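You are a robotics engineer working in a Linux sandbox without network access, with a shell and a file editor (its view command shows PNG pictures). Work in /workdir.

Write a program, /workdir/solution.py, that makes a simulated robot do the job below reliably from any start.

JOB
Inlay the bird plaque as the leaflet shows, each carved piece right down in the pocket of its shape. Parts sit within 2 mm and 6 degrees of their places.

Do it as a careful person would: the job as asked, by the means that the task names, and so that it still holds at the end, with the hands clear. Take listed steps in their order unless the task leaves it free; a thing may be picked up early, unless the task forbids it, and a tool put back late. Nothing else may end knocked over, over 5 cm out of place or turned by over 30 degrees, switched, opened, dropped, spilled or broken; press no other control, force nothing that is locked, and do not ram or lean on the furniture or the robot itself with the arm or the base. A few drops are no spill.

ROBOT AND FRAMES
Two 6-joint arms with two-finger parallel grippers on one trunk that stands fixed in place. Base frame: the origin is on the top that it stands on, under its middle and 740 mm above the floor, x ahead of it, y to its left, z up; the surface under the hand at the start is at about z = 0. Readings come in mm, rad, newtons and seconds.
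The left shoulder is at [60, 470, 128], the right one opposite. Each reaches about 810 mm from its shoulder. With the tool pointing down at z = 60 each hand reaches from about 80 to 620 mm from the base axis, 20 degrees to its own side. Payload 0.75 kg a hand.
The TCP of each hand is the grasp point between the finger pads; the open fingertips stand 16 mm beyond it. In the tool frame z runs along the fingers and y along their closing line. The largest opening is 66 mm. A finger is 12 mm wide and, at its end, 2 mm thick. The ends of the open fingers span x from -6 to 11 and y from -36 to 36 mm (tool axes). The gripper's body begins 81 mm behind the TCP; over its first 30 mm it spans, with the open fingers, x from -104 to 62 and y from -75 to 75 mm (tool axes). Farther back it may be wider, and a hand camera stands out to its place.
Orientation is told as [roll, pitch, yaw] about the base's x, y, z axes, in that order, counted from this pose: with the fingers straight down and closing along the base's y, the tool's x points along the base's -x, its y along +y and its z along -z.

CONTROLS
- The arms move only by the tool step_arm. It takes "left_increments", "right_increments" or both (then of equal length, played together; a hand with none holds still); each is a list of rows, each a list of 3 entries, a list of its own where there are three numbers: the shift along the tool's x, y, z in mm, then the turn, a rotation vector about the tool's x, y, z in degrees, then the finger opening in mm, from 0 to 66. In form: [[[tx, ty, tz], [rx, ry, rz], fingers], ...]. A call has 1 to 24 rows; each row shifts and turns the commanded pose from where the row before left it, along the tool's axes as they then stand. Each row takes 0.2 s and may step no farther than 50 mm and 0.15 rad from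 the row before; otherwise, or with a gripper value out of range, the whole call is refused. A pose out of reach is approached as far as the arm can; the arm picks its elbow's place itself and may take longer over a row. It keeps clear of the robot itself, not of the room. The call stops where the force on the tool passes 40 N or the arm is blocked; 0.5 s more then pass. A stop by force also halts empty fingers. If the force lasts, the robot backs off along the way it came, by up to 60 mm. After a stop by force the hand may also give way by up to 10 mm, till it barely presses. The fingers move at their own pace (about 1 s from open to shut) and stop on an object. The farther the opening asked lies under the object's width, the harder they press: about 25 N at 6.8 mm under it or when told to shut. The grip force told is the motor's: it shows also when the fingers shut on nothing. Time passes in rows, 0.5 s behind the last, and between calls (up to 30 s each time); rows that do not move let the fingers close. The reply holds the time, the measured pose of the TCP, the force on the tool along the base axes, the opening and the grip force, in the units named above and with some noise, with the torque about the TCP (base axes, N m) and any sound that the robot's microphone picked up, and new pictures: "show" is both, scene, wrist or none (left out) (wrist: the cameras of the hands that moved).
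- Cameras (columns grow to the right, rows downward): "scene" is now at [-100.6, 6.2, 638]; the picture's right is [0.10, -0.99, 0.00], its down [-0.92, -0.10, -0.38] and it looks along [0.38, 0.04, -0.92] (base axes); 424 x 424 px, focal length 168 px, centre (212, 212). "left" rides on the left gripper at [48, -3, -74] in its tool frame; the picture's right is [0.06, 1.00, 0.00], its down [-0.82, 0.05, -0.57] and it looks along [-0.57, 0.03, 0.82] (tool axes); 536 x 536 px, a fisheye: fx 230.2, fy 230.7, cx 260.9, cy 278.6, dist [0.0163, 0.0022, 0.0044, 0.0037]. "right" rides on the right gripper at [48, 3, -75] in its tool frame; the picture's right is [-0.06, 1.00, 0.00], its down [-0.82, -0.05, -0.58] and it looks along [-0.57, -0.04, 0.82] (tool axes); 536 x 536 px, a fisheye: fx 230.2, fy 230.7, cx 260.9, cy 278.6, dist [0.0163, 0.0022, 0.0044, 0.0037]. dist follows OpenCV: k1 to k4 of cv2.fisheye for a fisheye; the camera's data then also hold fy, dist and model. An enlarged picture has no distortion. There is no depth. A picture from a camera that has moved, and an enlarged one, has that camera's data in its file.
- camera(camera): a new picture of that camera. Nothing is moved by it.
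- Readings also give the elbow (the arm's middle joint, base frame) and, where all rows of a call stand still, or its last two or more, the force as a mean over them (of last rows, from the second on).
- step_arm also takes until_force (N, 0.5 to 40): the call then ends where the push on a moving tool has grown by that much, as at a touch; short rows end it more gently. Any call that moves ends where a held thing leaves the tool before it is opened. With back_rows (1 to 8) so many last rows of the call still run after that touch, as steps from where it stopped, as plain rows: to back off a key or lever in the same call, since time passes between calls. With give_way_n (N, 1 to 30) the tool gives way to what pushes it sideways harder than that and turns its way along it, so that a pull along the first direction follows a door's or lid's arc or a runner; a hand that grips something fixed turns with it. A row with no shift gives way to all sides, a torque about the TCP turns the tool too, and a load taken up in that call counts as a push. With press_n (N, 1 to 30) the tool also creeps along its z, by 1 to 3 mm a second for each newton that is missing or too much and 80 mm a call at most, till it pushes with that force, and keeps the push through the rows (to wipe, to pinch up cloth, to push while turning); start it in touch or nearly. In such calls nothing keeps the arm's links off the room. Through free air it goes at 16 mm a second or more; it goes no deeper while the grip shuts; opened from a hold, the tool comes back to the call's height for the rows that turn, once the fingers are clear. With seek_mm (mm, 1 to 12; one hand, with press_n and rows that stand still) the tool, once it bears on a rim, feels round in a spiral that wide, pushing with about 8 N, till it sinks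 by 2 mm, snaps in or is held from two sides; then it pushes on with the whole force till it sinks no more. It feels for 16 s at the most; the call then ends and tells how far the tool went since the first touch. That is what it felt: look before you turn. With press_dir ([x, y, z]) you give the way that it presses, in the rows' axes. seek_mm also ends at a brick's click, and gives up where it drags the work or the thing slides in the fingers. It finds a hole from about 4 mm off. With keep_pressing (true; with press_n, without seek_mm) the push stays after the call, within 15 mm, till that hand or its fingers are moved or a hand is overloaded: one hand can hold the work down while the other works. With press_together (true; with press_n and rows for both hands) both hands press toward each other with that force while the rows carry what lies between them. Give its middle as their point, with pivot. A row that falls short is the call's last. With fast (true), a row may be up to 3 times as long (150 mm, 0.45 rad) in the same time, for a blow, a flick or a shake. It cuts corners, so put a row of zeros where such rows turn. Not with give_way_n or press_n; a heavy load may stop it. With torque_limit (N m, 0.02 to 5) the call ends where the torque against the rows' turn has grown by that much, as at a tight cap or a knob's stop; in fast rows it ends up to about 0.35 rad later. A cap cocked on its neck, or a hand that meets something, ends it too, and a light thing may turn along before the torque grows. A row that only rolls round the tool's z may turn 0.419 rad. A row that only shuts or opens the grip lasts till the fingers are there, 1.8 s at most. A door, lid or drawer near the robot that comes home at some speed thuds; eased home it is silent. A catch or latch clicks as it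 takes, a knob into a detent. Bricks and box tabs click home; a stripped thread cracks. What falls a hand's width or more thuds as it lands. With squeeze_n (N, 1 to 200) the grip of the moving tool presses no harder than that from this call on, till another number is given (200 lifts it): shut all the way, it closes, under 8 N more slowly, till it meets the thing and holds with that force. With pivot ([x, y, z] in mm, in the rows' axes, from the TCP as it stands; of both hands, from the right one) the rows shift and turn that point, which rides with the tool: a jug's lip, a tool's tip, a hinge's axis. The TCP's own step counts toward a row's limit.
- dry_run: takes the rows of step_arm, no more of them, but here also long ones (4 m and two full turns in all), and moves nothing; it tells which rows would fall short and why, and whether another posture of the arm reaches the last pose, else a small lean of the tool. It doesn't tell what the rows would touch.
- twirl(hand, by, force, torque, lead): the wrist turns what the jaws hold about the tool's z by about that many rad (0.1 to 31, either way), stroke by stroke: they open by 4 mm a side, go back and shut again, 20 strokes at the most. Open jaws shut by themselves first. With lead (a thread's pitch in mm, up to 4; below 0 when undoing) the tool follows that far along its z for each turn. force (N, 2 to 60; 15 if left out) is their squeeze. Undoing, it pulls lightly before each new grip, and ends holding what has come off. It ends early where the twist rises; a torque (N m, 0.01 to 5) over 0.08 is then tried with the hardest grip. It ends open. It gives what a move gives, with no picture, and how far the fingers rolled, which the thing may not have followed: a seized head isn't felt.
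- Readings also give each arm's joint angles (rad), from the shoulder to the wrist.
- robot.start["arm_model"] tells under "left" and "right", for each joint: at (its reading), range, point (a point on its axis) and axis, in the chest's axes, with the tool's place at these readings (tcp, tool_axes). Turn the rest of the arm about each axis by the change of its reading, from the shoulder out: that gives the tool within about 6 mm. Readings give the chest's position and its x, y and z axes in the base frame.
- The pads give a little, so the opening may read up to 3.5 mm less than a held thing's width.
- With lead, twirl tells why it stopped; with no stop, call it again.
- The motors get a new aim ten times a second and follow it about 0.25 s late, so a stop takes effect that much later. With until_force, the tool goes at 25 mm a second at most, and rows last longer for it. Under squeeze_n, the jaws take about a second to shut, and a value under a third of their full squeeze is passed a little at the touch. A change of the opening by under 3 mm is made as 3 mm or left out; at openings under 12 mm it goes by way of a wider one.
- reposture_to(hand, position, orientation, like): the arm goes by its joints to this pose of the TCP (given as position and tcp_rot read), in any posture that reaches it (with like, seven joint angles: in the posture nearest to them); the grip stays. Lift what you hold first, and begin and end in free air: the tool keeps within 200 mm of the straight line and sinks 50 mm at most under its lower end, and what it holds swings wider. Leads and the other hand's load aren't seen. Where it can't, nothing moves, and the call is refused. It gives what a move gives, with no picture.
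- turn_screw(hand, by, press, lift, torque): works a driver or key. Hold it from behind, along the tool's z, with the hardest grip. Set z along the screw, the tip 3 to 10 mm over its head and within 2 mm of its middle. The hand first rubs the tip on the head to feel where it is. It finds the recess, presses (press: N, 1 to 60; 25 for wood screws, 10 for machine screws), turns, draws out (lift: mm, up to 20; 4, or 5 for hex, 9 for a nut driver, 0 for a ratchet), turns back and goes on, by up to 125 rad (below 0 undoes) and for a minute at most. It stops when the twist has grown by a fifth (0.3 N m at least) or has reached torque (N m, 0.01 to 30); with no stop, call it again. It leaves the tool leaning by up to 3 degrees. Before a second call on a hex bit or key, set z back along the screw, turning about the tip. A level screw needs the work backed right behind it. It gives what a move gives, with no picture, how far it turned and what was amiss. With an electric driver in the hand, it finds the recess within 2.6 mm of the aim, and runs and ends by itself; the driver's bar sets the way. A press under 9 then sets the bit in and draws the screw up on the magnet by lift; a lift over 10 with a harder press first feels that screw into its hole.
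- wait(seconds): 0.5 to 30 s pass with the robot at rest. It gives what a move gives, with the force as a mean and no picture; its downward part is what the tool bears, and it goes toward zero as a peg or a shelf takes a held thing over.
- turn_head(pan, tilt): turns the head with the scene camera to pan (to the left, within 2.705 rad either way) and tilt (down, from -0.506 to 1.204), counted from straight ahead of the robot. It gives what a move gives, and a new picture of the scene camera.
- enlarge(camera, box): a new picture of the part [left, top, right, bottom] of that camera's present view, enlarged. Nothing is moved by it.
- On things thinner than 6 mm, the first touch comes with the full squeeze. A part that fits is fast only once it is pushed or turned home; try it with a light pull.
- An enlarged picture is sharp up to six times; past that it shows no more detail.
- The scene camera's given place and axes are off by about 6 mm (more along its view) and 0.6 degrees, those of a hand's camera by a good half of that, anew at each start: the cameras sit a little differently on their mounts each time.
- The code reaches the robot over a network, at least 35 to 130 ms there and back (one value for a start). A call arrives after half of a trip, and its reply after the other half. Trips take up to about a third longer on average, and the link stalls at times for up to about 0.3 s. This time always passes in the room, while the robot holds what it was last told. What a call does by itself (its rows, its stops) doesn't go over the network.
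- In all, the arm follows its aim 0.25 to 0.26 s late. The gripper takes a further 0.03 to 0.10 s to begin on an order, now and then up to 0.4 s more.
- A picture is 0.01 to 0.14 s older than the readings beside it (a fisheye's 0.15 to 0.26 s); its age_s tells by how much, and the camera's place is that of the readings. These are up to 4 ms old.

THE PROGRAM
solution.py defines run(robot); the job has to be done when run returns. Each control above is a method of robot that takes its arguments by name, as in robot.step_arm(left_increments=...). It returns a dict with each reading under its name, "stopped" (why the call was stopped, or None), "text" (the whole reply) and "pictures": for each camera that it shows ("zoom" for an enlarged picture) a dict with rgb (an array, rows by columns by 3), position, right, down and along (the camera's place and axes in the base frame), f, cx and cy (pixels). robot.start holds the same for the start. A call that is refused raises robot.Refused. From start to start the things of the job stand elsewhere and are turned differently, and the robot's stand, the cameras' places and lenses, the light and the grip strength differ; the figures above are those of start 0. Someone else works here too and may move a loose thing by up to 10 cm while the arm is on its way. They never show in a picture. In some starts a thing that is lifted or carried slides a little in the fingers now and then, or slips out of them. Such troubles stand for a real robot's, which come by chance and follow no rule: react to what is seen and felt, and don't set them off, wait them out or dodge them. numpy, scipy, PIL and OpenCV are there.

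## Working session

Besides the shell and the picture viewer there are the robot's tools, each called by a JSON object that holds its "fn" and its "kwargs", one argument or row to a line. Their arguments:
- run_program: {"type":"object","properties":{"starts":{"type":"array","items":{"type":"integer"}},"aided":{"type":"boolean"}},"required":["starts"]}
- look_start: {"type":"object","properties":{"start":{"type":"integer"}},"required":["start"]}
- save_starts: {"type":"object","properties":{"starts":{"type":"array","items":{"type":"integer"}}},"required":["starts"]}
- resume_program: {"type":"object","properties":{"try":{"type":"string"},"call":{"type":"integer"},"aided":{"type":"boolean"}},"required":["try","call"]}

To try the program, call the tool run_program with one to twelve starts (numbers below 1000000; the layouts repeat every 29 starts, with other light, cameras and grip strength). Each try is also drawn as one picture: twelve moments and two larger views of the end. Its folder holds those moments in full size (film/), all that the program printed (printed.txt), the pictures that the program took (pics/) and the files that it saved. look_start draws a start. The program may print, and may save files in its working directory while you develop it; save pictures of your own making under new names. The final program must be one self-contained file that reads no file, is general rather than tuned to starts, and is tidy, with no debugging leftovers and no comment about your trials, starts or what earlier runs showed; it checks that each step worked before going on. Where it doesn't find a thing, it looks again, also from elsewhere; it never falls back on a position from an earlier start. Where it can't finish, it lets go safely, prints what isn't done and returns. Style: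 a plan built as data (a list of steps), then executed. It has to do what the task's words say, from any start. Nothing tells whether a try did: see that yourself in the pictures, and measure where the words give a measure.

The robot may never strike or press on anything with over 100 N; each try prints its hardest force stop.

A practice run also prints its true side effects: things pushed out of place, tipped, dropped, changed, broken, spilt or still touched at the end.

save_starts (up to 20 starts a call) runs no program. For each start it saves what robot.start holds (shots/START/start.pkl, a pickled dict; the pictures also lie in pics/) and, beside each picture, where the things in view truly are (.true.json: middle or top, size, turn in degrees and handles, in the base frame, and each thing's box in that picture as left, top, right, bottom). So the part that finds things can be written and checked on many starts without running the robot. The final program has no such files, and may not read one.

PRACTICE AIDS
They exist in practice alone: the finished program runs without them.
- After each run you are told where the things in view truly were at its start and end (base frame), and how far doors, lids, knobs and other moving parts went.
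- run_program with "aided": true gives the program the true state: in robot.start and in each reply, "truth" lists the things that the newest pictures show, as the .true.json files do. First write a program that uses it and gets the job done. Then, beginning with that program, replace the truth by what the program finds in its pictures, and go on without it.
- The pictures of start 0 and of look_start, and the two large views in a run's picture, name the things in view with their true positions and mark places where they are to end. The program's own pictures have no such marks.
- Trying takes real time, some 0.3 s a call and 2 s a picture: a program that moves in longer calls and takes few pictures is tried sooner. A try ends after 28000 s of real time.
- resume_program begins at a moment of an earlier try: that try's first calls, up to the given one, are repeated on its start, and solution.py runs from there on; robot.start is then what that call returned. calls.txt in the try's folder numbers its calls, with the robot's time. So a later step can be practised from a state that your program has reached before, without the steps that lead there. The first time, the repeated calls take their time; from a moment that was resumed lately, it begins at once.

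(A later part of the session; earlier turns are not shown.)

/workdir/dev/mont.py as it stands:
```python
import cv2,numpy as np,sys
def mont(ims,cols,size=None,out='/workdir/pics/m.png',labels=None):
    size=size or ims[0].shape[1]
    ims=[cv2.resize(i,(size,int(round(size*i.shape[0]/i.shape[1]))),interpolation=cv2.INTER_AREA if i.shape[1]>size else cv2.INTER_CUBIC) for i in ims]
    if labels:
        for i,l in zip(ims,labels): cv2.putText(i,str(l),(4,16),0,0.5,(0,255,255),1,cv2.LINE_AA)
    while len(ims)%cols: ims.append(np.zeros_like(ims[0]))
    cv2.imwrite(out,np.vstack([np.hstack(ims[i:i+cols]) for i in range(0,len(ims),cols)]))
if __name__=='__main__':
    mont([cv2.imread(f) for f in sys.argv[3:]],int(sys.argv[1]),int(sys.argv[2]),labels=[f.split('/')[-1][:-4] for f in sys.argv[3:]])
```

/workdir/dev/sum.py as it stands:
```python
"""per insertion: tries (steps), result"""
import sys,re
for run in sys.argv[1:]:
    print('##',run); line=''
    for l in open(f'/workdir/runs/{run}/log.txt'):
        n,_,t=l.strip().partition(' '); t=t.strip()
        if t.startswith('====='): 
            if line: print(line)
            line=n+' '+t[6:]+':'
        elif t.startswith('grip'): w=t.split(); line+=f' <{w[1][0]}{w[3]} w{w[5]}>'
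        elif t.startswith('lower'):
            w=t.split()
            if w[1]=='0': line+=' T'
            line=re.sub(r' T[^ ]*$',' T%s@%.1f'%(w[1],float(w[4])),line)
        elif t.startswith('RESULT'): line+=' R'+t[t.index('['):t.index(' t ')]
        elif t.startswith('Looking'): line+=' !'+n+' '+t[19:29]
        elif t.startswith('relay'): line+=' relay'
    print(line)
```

{"fn": "run_program", "kwargs": {
  "starts": [30,32,33,38]
}}

```text
start 30: the program ran to its end; ended at 534 s after 524 calls; force stops 0; side effects: none; picture: runs/015_start30/film.png
truly, at the start (base frame, mm): walnut plaque middle [359.0, 4.0, 12.0], turned -80.0 degrees; bird body middle [401.0, 350.0, 16.0], turned -102.0 degrees; bird wing middle [411.0, 246.0, 15.0], turned -65.0 degrees; bird tail middle [325.0, 234.0, 16.0], turned -125.0 degrees; branch middle [281.0, 351.0, 15.0], turned -80.0 degrees; long leaf middle [401.0, -187.0, 15.0], turned -90.0 degrees; long leaf middle [400.0, -263.0, 15.0], turned -105.0 degrees; long leaf middle [400.0, -340.0, 15.0], turned -150.0 degrees; short leaf middle [296.0, -188.0, 15.0], turned -120.0 degrees; short leaf middle [296.0, -263.0, 15.0], turned -80.0 degrees; short leaf middle [296.0, -338.0, 15.0], turned -25.0 degrees; berry middle [260.0, 215.0, 15.0], turned -90.0 degrees; leaf tray middle [355.0, -265.0, 8.0], turned -90.0 degrees; bird tray middle [355.0, 305.0, 8.0], turned -90.0 degrees; leaflet middle [600.0, 20.0, 133.0], turned -90.0 degrees; duster middle [321.0, -521.0, 19.0], its own corners [[269.0, -541.0, 7.0], [227.0, -470.0, 1.0], [317.0, -547.0, 44.0], [369.0, -599.0, 1.0]], 21% lying open
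truly, at the end (base frame, mm): walnut plaque middle [359.0, 4.0, 12.0], turned -80.0 degrees; bird body middle [372.0, 14.0, 28.0], turned -80.0 degrees; bird wing middle [365.0, 5.0, 41.0], turned -80.0 degrees; bird tail middle [316.0, -28.0, 28.0], turned -80.0 degrees; branch middle [313.0, 31.0, 27.0], turned -88.0 degrees; long leaf middle [366.0, 74.0, 27.0], turned -65.0 degrees; long leaf middle [329.0, -72.0, 27.0], turned 140.0 degrees; long leaf middle [431.0, -48.0, 27.0], turned -116.0 degrees; short leaf middle [419.0, 81.0, 27.0], turned -44.0 degrees; short leaf middle [378.0, -63.0, 27.0], turned -160.0 degrees; short leaf middle [274.0, 57.0, 27.0], turned 45.0 degrees; berry middle [280.0, 2.0, 27.0], turned 26.0 degrees; berry middle [439.0, -3.0, 27.0], turned -112.0 degrees; bird tray middle [355.0, 305.0, 8.0], turned -90.0 degrees; leaf tray middle [355.0, -265.0, 8.0], turned -90.0 degrees; duster middle [321.0, -521.0, 19.0], its own corners [[269.0, -541.0, 7.0], [227.0, -470.0, 1.0], [317.0, -547.0, 44.0], [369.0, -599.0, 1.0]], 21% lying open
#82 Looking again: the tail is not where it was.
#524 Done: every piece is inlaid.

start 32: the program ran to its end; ended at 658 s after 627 calls; force stops 0; side effects: none; picture: runs/015_start32/film.png
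truly, at the start (base frame, mm): walnut plaque middle [350.0, 6.0, 12.0], turned 86.0 degrees; bird body middle [401.0, 350.0, 16.0], turned -102.0 degrees; bird wing middle [411.0, 245.0, 15.0], turned -65.0 degrees; bird tail middle [325.0, 234.0, 16.0], turned -125.0 degrees; branch middle [282.0, 351.0, 15.0], turned -80.0 degrees; long leaf middle [401.0, -187.0, 15.0], turned -90.0 degrees; long leaf middle [400.0, -264.0, 15.0], turned -105.0 degrees; long leaf middle [400.0, -340.0, 15.0], turned -150.0 degrees; short leaf middle [296.0, -188.0, 15.0], turned -120.0 degrees; short leaf middle [296.0, -263.0, 15.0], turned -80.0 degrees; short leaf middle [296.0, -338.0, 15.0], turned -25.0 degrees; berry middle [127.0, 275.0, 9.0], turned -151.0 degrees; berry middle [260.0, 215.0, 15.0], turned -90.0 degrees; leaf tray middle [355.0, -265.0, 8.0], turned -90.0 degrees; bird tray middle [355.0, 305.0, 8.0], turned -90.0 degrees; leaflet middle [609.0, 37.0, 133.0], turned -90.0 degrees
truly, at the end (base frame, mm): walnut plaque middle [349.0, 7.0, 12.0], turned 86.0 degrees; bird body middle [334.0, 0.0, 28.0], turned 86.0 degrees; bird wing middle [343.0, 9.0, 41.0], turned 86.0 degrees; bird tail middle [398.0, 28.0, 28.0], turned 86.0 degrees; branch middle [387.0, -31.0, 27.0], turned 78.0 degrees; long leaf middle [292.0, 74.0, 27.0], turned 51.0 degrees; long leaf middle [397.0, 73.0, 27.0], turned -54.0 degrees; long leaf middle [326.0, -59.0, 27.0], turned 101.0 degrees; short leaf middle [419.0, -65.0, 27.0], turned -149.0 degrees; short leaf middle [347.0, 76.0, 27.0], turned 5.0 degrees; short leaf middle [272.0, -54.0, 27.0], turned 121.0 degrees; berry middle [427.0, -11.0, 27.0], turned 61.0 degrees; berry middle [273.0, 32.0, 27.0], turned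 -100.0 degrees; bird tray middle [355.0, 305.0, 8.0], turned -90.0 degrees; leaf tray middle [355.0, -265.0, 8.0], turned -90.0 degrees; duster middle [321.0, -521.0, 19.0], its own corners [[269.0, -541.0, 7.0], [227.0, -470.0, 1.0], [316.0, -547.0, 44.0], [369.0, -599.0, 1.0]], 21% lying open
#520 Looking again: the berry is not where it was.
#627 Done: every piece is inlaid.

start 33: the program ran to its end; ended at 611 s after 568 calls; force stops 0; side effects: none; picture: runs/015_start33/film.png
truly, at the start (base frame, mm): walnut plaque middle [361.0, -4.0, 12.0], turned -94.0 degrees; bird body middle [401.0, 350.0, 16.0], turned -102.0 degrees; bird wing middle [411.0, 246.0, 15.0], turned -65.0 degrees; bird tail middle [325.0, 234.0, 16.0], turned -125.0 degrees; branch middle [281.0, 351.0, 15.0], turned -80.0 degrees; long leaf middle [396.0, -194.0, 15.0], turned -92.0 degrees; long leaf middle [393.0, -270.0, 15.0], turned -107.0 degrees; long leaf middle [390.0, -346.0, 15.0], turned -152.0 degrees; short leaf middle [291.0, -191.0, 15.0], turned -122.0 degrees; short leaf middle [289.0, -266.0, 15.0], turned -82.0 degrees; short leaf middle [286.0, -341.0, 15.0], turned -27.0 degrees; berry middle [138.0, 303.0, 9.0], turned -37.0 degrees; berry middle [260.0, 215.0, 15.0], turned -90.0 degrees; bird tray middle [355.0, 305.0, 8.0], turned -90.0 degrees; leaf tray middle [348.0, -270.0, 8.0], turned -92.0 degrees; leaflet middle [615.0, 48.0, 133.0], turned -89.0 degrees
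truly, at the end (base frame, mm): walnut plaque middle [362.0, -4.0, 12.0], turned -95.0 degrees; bird body middle [377.0, 3.0, 28.0], turned -95.0 degrees; bird wing middle [367.0, -5.0, 41.0], turned -94.0 degrees; bird tail middle [313.0, -24.0, 28.0], turned -94.0 degrees; branch middle [325.0, 33.0, 27.0], turned -103.0 degrees; long leaf middle [385.0, 61.0, 27.0], turned -79.0 degrees; long leaf middle [313.0, -71.0, 27.0], turned 126.0 degrees; long leaf middle [419.0, -72.0, 27.0], turned -130.0 degrees; short leaf middle [440.0, 56.0, 27.0], turned -60.0 degrees; short leaf middle [364.0, -74.0, 27.0], turned -174.0 degrees; short leaf middle [293.0, 69.0, 27.0], turned 30.0 degrees; berry middle [285.0, 13.0, 27.0], turned 59.0 degrees; berry middle [438.0, -31.0, 27.0], turned -101.0 degrees; bird tray middle [355.0, 305.0, 8.0], turned -90.0 degrees; leaf tray middle [348.0, -270.0, 8.0], turned -92.0 degrees; duster middle [321.0, -521.0, 19.0], its own corners [[269.0, -541.0, 7.0], [227.0, -470.0, 1.0], [317.0, -547.0, 44.0], [369.0, -599.0, 1.0]], 21% lying open
#568 Done: every piece is inlaid.

start 38: the program ran to its end; ended at 840 s after 709 calls; force stops 0; side effects: none; picture: runs/015_start38/film.png
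truly, at the start (base frame, mm): walnut plaque middle [361.0, 44.0, 12.0], turned -91.0 degrees; bird body middle [401.0, 350.0, 16.0], turned -102.0 degrees; bird wing middle [411.0, 246.0, 15.0], turned -65.0 degrees; bird tail middle [325.0, 234.0, 16.0], turned -125.0 degrees; branch middle [281.0, 351.0, 15.0], turned -80.0 degrees; long leaf middle [401.0, -187.0, 15.0], turned -90.0 degrees; long leaf middle [400.0, -263.0, 15.0], turned -105.0 degrees; long leaf middle [400.0, -340.0, 15.0], turned -150.0 degrees; short leaf middle [296.0, -188.0, 15.0], turned -120.0 degrees; short leaf middle [296.0, -263.0, 15.0], turned -80.0 degrees; short leaf middle [296.0, -338.0, 15.0], turned -25.0 degrees; berry middle [197.0, 276.0, 9.0], turned -160.0 degrees; berry middle [260.0, 215.0, 15.0], turned -90.0 degrees; leaf tray middle [355.0, -265.0, 8.0], turned -90.0 degrees; bird tray middle [355.0, 305.0, 8.0], turned -90.0 degrees; leaflet middle [612.0, -8.0, 133.0], turned -90.0 degrees
truly, at the end (base frame, mm): walnut plaque middle [359.0, 46.0, 12.0], turned -90.0 degrees; bird body middle [373.0, 54.0, 28.0], turned -90.0 degrees; bird wing middle [365.0, 46.0, 41.0], turned -90.0 degrees; bird tail middle [311.0, 22.0, 28.0], turned -90.0 degrees; branch middle [319.0, 81.0, 27.0], turned -98.0 degrees; long leaf middle [377.0, 114.0, 27.0], turned -75.0 degrees; long leaf middle [317.0, -23.0, 27.0], turned 131.0 degrees; long leaf middle [421.0, -16.0, 27.0], turned -125.0 degrees; short leaf middle [367.0, -23.0, 27.0], turned -170.0 degrees; short leaf middle [284.0, 113.0, 27.0], turned 35.0 degrees; short leaf middle [179.0, 2.0, 12.0], turned -56.0 degrees; berry middle [281.0, 58.0, 27.0], turned 147.0 degrees; berry middle [437.0, 26.0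, 27.0], turned -111.0 degrees; bird tray middle [355.0, 305.0, 8.0], turned -90.0 degrees; leaf tray middle [355.0, -265.0, 8.0], turned -90.0 degrees; duster middle [321.0, -521.0, 19.0], its own corners [[269.0, -541.0, 7.0], [227.0, -470.0, 1.0], [317.0, -547.0, 44.0], [369.0, -599.0, 1.0]], 21% lying open
#492 STOP right stopped in row 19 (right hand): the held thing left the tool; the commanded pose is now the measured one [-3. -0. -3.]
#492 Looking again: the hand was stopped with the short leaf.
#647 Looking again: the short leaf is not where it was.
#674 STOP lag left [-21.   5. -31.]
#674 Looking again: the hand was stopped at the short leaf.
#689 Looking again: the short leaf is not where it was.
#703 Looking again: the short leaf is not where it was.
#709 Not done: branch, upper short leaf
```

```bash
cd /workdir; python3 dev/sum.py 015_start30 015_start32 015_start33 015_start38 | grep -v ':$' | cut -c1-220; awk '{n=substr($1,2)+0} n>=485 && n<=500 || n>=640' runs/015_start38/log.txt | grep -v "cand" | cut -c1-250 | head -90
```

```text
## 015_start30
#15 body: <l10 w44> T3@0.4 R[-0.14 -0.45 -0.00 | 0.1 0.2 -0.2] 0.99
#47 wing: <l10 w51> T3@-0.3 R[-0.60 0.36 -0.29 | -0.2 0.0 -0.0] 0.95
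#80 tail: <l0 w18> !#82 tail is no <l10 w18> T15@1.7 R[0.59 0.20 -0.21 | 0.4 -0.3 -0.0] 0.98
#137 branch: <l0 w15> T8@4.9 T6@0.6 R[0.49 -0.23 -0.24 | -0.6 -0.7 -0.0] 0.96
#189 left long leaf: <r30 w21> T8@-0.2 R[1.16 0.03 -0.60 | 0.3 -0.1 -0.1] 0.87
#234 upper long leaf: <r10 w21> T9@0.8 R[0.59 -0.01 0.63 | -1.3 0.6 -0.4] 1.0
#276 lower long leaf: <r0 w21> T7@0.3 R[-1.00 0.03 -0.18 | 0.7 0.3 0.2] 0.93
#318 upper short leaf: <r30 w25> T5@0.1 R[-0.59 0.15 0.14 | -0.3 0.1 1.6] 0.84
#353 right short leaf: <r0 w25> T15@-0.2 R[0.05 0.09 -0.37 | -0.4 0.4 0.3] 0.94
#405 lower short leaf: <r10 w24> T2@0.7 R[-0.82 0.60 0.48 | 0.3 0.9 -0.3] 0.94
#435 upper berry: <l20 w18> T7@1.0 R[0.29 0.06 0.28 | 0.0 -0.5 -0.0] 0.89
#475 lower berry: <l10 w18> T10@0.9 R[0.48 0.03 0.65 | -0.5 -0.1 0.0] 0.86
## 015_start32
#15 body: <l0 w44> T18@-0.1 R[0.23 0.69 -0.05 | 0.0 -0.1 0.2] 1.0
#69 wing: <l0 w25> T9@0.1 R[0.85 0.60 0.98 | 0.2 -1.6 0.5] 0.78
#114 tail: <l10 w18> T6@0.0 R[0.54 0.30 -0.07 | -0.1 -0.5 0.1] 0.92
#152 branch: <l20 w15> T10@1.6 R[0.51 -0.03 -0.39 | -0.7 -2.6 -0.2] 0.95
#194 left long leaf: <r0 w21> T6@0.3 R[-0.19 -0.02 -0.14 | 0.3 0.3 -0.0] 0.95
#234 upper long leaf: <r20 w21> T15@0.6 R[0.07 -0.34 -0.14 | -0.4 -0.0 -0.2] 0.83
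#287 lower long leaf: <r30 w21> T10@-0.4 R[0.37 -0.24 -0.41 | 0.3 -0.0 -0.2] 0.88
#331 upper short leaf: <r0 w25> T8@-0.0 R[-0.15 0.43 -0.32 | 1.0 -0.6 0.5] 0.95
#371 right short leaf: <r20 w24> T11@-0.3 R[-0.30 -0.26 -0.04 | -0.0 0.6 -0.7] 0.88
#416 lower short leaf: <r10 w25> T15@5.5 T10@6.4 T10@6.1 T8@0.3 R[-0.55 -0.59 0.20 | -2.4 0.8 0.3] 0.99
#516 upper berry: <l0 w18> !#520 berry is n <l0 w18> T11@0.4 R[0.24 0.55 0.60 | 0.3 -0.4 0.0] 0.93
#566 lower berry: <l20 w18> T12@0.9 R[-0.52 0.09 1.62 | 0.2 -0.0 0.0] 0.93
#618 branch: <r10 w15> R[-0.20 0.32 -0.09 | 0.1 -0.3 -0.1] 0.94
## 015_start33
#15 body: <l10 w44> T4@0.7 R[-0.39 -0.31 -0.03 | 0.1 0.3 -0.0] 0.99
#48 wing: <l10 w51> T16@-0.0 R[-0.43 -0.13 -0.07 | -0.6 0.4 -0.0] 0.9
#102 tail: <l0 w18> T6@0.1 R[-0.34 0.45 -0.02 | -0.1 -0.4 0.3] 0.98
#140 branch: <l0 w15> T14@0.2 R[0.38 0.23 0.11 | 0.2 -0.2 0.0] 0.96
#189 left long leaf: <r30 w21> T6@-0.3 R[0.43 -0.41 -0.30 | 0.2 -0.1 -0.2] 0.87
#225 upper long leaf: <r0 w21> T2@-0.2 R[1.19 -1.09 1.30 | -2.1 2.1 0.5] 0.89
#255 lower long leaf: <r0 w21> T19@0.1 R[-0.15 0.23 -0.24 | 0.3 0.5 -0.2] 0.94
#307 upper short leaf: <r30 w25> T11@0.1 R[0.22 0.36 -0.08 | -0.2 0.1 -0.3] 0.86
#350 right short leaf: <r0 w25> T7@-0.2 R[0.27 -0.50 -0.27 | -0.3 0.5 0.3] 0.92
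#387 lower short leaf: <r0 w25> relay <l0 w25> T13@2.7 R[-0.13 -0.92 0.21 | -0.3 0.4 -0.6] 0.9
#465 upper berry: <l20 w18> T11@5.3 T8@0.7 R[0.11 -0.22 0.72 | 0.1 -0.0 -0.0] 0.83
#523 lower berry: <l20 w18> T8@1.2 R[0.22 0.45 0.43 | 0.1 0.1 0.0] 0.83
## 015_start38
#15 body: <l10 w44> T4@0.1 R[-0.10 -0.62 0.09 | 0.1 0.0 0.0] 0.99
#54 wing: <l10 w51> T4@-0.6 R[-1.42 -0.88 -0.53 | -0.1 0.4 -0.4] 0.94
#89 tail: <l0 w18> T6@0.3 R[0.27 -0.52 -0.01 | -0.1 -0.4 -0.1] 0.96
#131 branch: <l0 w15> T13@4.0 T9@0.2 R[0.38 -0.10 0.57 | -0.3 -0.7 0.1] 0.95
#191 left long leaf: <r0 w21> relay <l0 w21> T7@0.6 R[-0.86 0.11 -0.13 | 0.7 0.7 -0.7] 0.97
#268 upper long leaf: <r10 w21> T7@1.8 R[0.20 -0.40 1.20 | -0.8 -0.6 -0.4] 0.98
#312 lower long leaf: <r0 w21> T15@0.3 R[-0.80 -0.06 0.10 | 0.5 -0.5 0.2] 0.91
#363 upper short leaf: <r0 w25> relay <l0 w25> T9@-0.0 R[-0.47 0.13 -0.87 | 0.7 -1.2 0.5] 0.92
#434 right short leaf: <r0 w25> T9@0.4 R[0.04 -0.34 -0.16 | -0.8 0.4 0.0] 0.88
#479 lower short leaf: <r0 w25> relay !#492 hand was s <l20 w24> T10@1.2 R[-0.02 0.34 0.23 | -0.1 -0.5 -0.1] 0.98
#550 upper berry: <l20 w18> T5@0.6 R[-0.02 -0.25 0.48 | 0.0 -0.1 -0.0] 0.89
#588 lower berry: <l0 w18> T3@0.4 R[-0.03 0.07 1.01 | 0.1 -0.1 0.0] 0.9
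#628 wing: <l10 w51> R[0.10 -0.39 -0.32 | 0.1 -0.0 -0.5] 0.95
#634 branch: <l0 w15> R[0.90 -0.10 -0.02 | -1.1 -0.2 -0.1] 0.83
#639 upper short leaf: <l10 w24> R[1.38 -0.35 -5.73 | 0.7 -1.8 -0.1] 0.89 <l30 w24> !#647 short leaf <l10 w24> R[1.73 -0.95 -4.76 | 1.8 -2.3 -0.0] 0.86 <l30 w24> !#674 hand was s <l10 w24> R[1.36 -0.36 -5.74 | 0.7 -2.0 -
#485   fit refit short leaf 485_zoom 0.93 125
#485   over grip [2.74 -0.80 1.50 | -0.4 -0.1 0.4]
#488   at grip [-0.19 0.81 -0.74 | -0.4 0.2 0.1]
#491   fit refit short leaf 491_zoom 0.93 101
#491   held short leaf 0.93 moved [0.96 0.26 -0.03 | 0.1 -0.0 0.2] width 23.4 24.7
#491  relay [160.   0.   0.]
#492 STOP right stopped in row 19 (right hand): the held thing left the tool; the commanded pose is now the measured one [-3. -0. -3.]
#492 Looking again: the hand was stopped with the short leaf.
#497   fit survey 496_zoom 0.95 470
#498   fit inlaid 498_zoom 0.94 674
#498   inlaid body 0.98 94
#498   inlaid wing 0.52 19
#498   inlaid tail 0.97 41
#498   inlaid branch 0.53 31
#498   inlaid left long leaf 0.95 41
#498   inlaid upper long leaf 1.0 44
#498   inlaid lower long leaf 0.99 41
#498   inlaid upper short leaf 0.96 34
#498   inlaid right short leaf 0.98 37
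#498 survey (array([362.,  36.]), -91) [array([355., 296.]), array([ 359., -272.])] [('berry', [261.0, 207.0, 6.0], 0.72), ('berry', [198.0, 268.0, 0.0], 0.66)] Counter({'short leaf': 1})
#500 survey (array([362.,  36.]), -91) [array([355., 296.]), array([ 359., -272.])] [('berry', [261.0, 207.0, 6.0], 0.72), ('berry', [198.0, 268.0, 0.0], 0.66)] Counter({'short leaf': 1})
#641   fit plaque 641_left 0.82 384
#643   fit plaque 643_left 0.79 354
#644   fit refit short leaf 644_zoom 0.89 66
#644 RESULT upper short leaf [1.38 -0.35 -5.73 | 0.7 -1.8 -0.1] 0.89 t 717.5
#644  grip left 284.9 30 width 24 at [435. 107.  14.]
#647   fit search short leaf 647_zoom 0.60 72
#647 Looking again: the short leaf is not where it was.
#652   fit survey 651_zoom 0.94 446
#653   fit inlaid 653_zoom 0.94 644
#653   inlaid body 0.98 80
#653   inlaid wing 0.82 36
#653   inlaid tail 0.95 40
#653   inlaid branch 0.51 30
#653   inlaid left long leaf 0.95 41
#653   inlaid upper long leaf 0.95 41
#653   inlaid lower long leaf 0.97 40
#653   inlaid right short leaf 0.95 36
#653   inlaid lower short leaf 0.99 40
#653   inlaid upper berry 0.84 15
#653   inlaid lower berry 0.94 15
#653 survey (array([360.,  38.]), -90) [array([355., 296.]), array([ 359., -272.])] [] Counter()
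#653  grip left 0.6 10 width 24 at [432. 105.  18.]
#655   fit plaque 655_left 0.78 322
#658   fit plaque 658_left 0.76 289
#659   fit refit short leaf 659_zoom 0.86 74
#659 RESULT upper short leaf [1.73 -0.95 -4.76 | 1.8 -2.3 -0.0] 0.86 t 749.0
#659  grip left 277.5 30 width 24 at [435. 107.  15.]
#662   fit search short leaf 662_zoom 0.69 83
#662   seen short leaf [-10.54 9.28 -8.46 | -1.4 4.5 4.2]
#668   fit refit short leaf 668_zoom 0.76 93
#668   over grip [1.94 -2.82 -0.51 | -0.5 0.3 0.8]
#674 STOP lag left [-21.   5. -31.]
#674 Looking again: the hand was stopped at the short leaf.
#679   fit survey 678_zoom 0.97 421
#680   fit inlaid 680_zoom 0.97 610
#680   inlaid body 0.98 80
#680   inlaid wing 0.81 35
#680   inlaid tail 0.95 40
#680   inlaid left long leaf 0.95 41
#680   inlaid upper long leaf 1.0 44
#680   inlaid lower long leaf 0.97 40
#680   inlaid right short leaf 0.95 36
#680   inlaid lower short leaf 0.99 40
#680   inlaid upper berry 0.84 15
#680   inlaid lower berry 0.94 15
#680 survey (array([360.,  38.]), -90) [array([355., 296.]), array([ 359., -272.])] [] Counter()
#680  grip left 0.6 10 width 24 at [432. 105.  18.]
#682   fit plaque 682_left 0.82 337
#685   fit plaque 685_left 0.76 284
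#686   fit refit short leaf 686_zoom 0.86 64
#686 RESULT upper short leaf [1.36 -0.36 -5.74 | 0.7 -2.0 -0.1] 0.86 t 791.3
#686  grip left 310.9 30 width 24 at [433. 106.  13.]
#689   fit search short leaf 689_zoom 0.60 72
#689 Looking again: the short leaf is not where it was.
#694   fit survey 693_zoom 0.97 421
#695   fit inlaid 695_zoom 0.97 609
#695   inlaid body 0.98 80
#695   inlaid wing 0.81 35
#695   inlaid tail 0.95 40
#695   inlaid left long leaf 0.95 41
#695   inlaid upper long leaf 1.0 44
#695   inlaid lower long leaf 0.97 40
#695   inlaid right short leaf 0.93 35
#695   inlaid lower short leaf 0.99 40
#695   inlaid upper berry 0.87 16
#695   inlaid lower berry 0.94 15
#695 survey (array([360.,  38.]), -90) [array([355., 296.]), array([ 359., -272.])] [] Counter()
#695  grip left 0.6 10 width 24 at [432. 105.  18.]
#697   fit plaque 697_left 0.81 329
```

View /workdir/runs/015_start38/film.png

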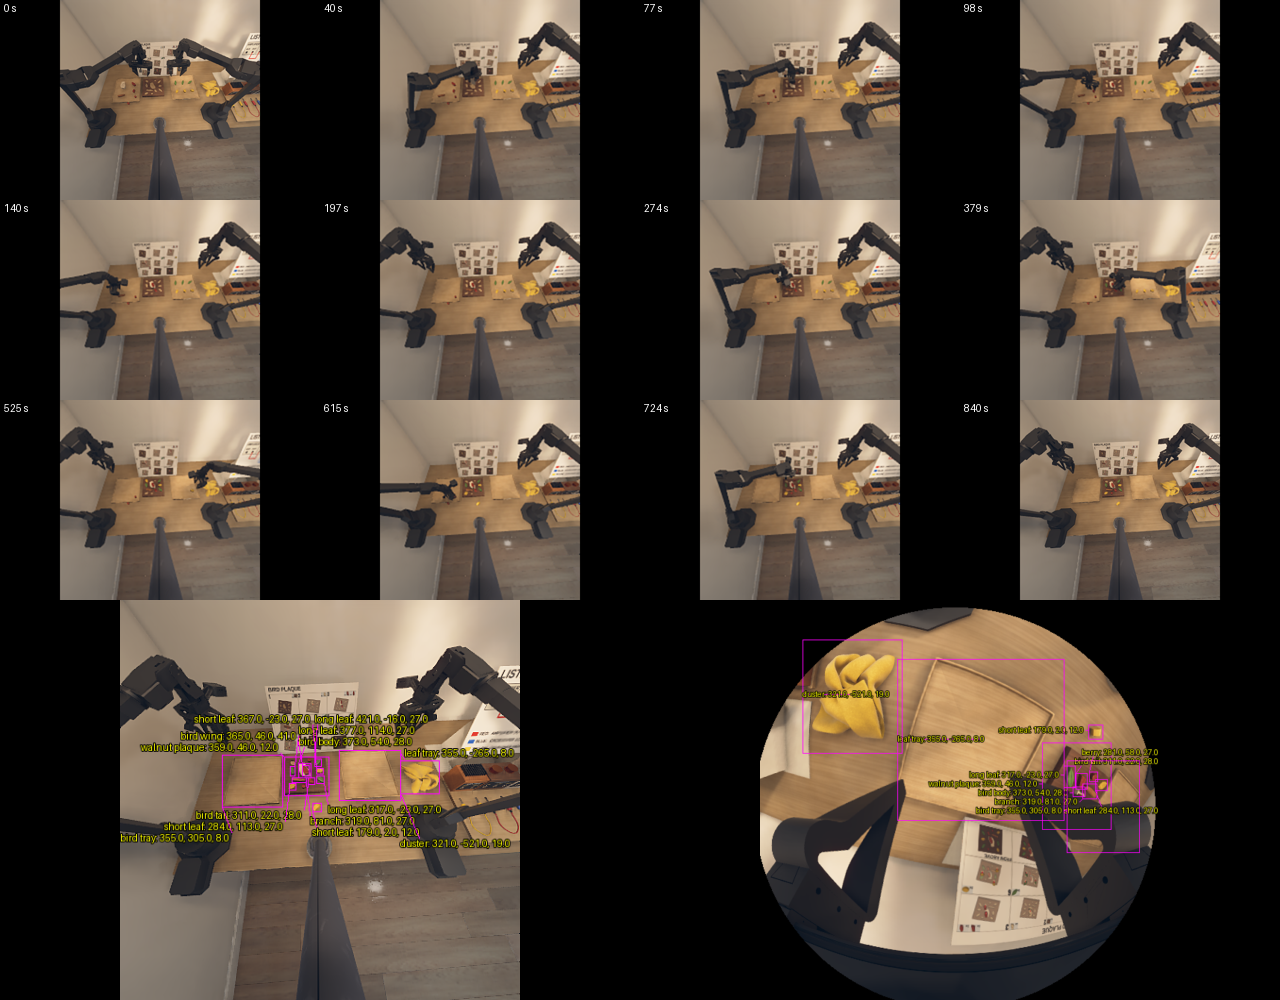

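```bash
cd /workdir && python3 dev/show.py 3 650 015_start38 496p 498 500p 644 015_start30 82 015_start32 520; grep -h "inlaid [a-z]* *[a-z]* *[a-z]* [01]" runs/015_start3[023]/log.txt | awk '$(NF-1)<0.85' | tr '\n' ';'; grep -h "survey (" runs/015_start3[02]/log.txt | cut -c1-420
```

```text
#524   inlaid branch 0.62 41;#526   inlaid branch 0.56 41;#568   inlaid branch 0.68 45;#15 survey (array([364.,   8.]), -80) [array([355., 311.]), array([ 359., -260.])] [('berry', [262.0, 220.0, 6.0], 0.73), ('berry', [85.0, 254.0, 0.0], 0.72), ('wing', [414.0, 252.0, 6.0], 0.63), ('tail', [328.0, 241.0, 6.0], 0.58), ('short leaf', [301.0, -337.0, 6.0], 0.58), ('short leaf', [301.0, -261.0, 6.0], 0.57), ('long leaf', [405.0, -336.0, 6.0], 0.57), ('long leaf', [405.0, -261.0, 6.0], 0.55), ('long leaf',
#88 survey (array([363.,   8.]), -80) [array([355., 311.]), array([ 359., -260.])] [('berry', [85.0, 254.0, 0.0], 0.73), ('berry', [262.0, 220.0, 6.0], 0.73), ('tail', [260.0, 277.0, 6.0], 0.6), ('short leaf', [301.0, -337.0, 6.0], 0.58), ('long leaf', [405.0, -336.0, 6.0], 0.57), ('long leaf', [405.0, -261.0, 6.0], 0.57), ('short leaf', [301.0, -261.0, 6.0], 0.56), ('long leaf', [405.0, -185.0, 6.0], 0.54), ('branch
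#524 survey (array([363.,   8.]), -80) [array([355., 311.]), array([ 359., -260.])] [] Counter()
#15 survey (array([361.,   6.]), 86) [array([364., 305.]), array([ 362., -266.])] [('berry', [136.0, 278.0, 0.0], 0.78), ('berry', [271.0, 217.0, 6.0], 0.73), ('wing', [423.0, 247.0, 6.0], 0.63), ('short leaf', [306.0, -344.0, 6.0], 0.59), ('short leaf', [306.0, -267.0, 6.0], 0.58), ('long leaf', [411.0, -344.0, 6.0], 0.57), ('tail', [336.0, 237.0, 6.0], 0.57), ('branch', [292.0, 355.0, 6.0], 0.54), ('long leaf', [41
#526 survey (array([361.,   6.]), 86) [array([364., 305.]), array([ 362., -266.])] [('berry', [136.0, 278.0, 0.0], 0.75), ('berry', [356.0, 250.0, 6.0], 0.73)] Counter()
#618 survey (array([361.,   6.]), 86) [array([364., 305.]), array([ 362., -266.])] [] Counter()
```

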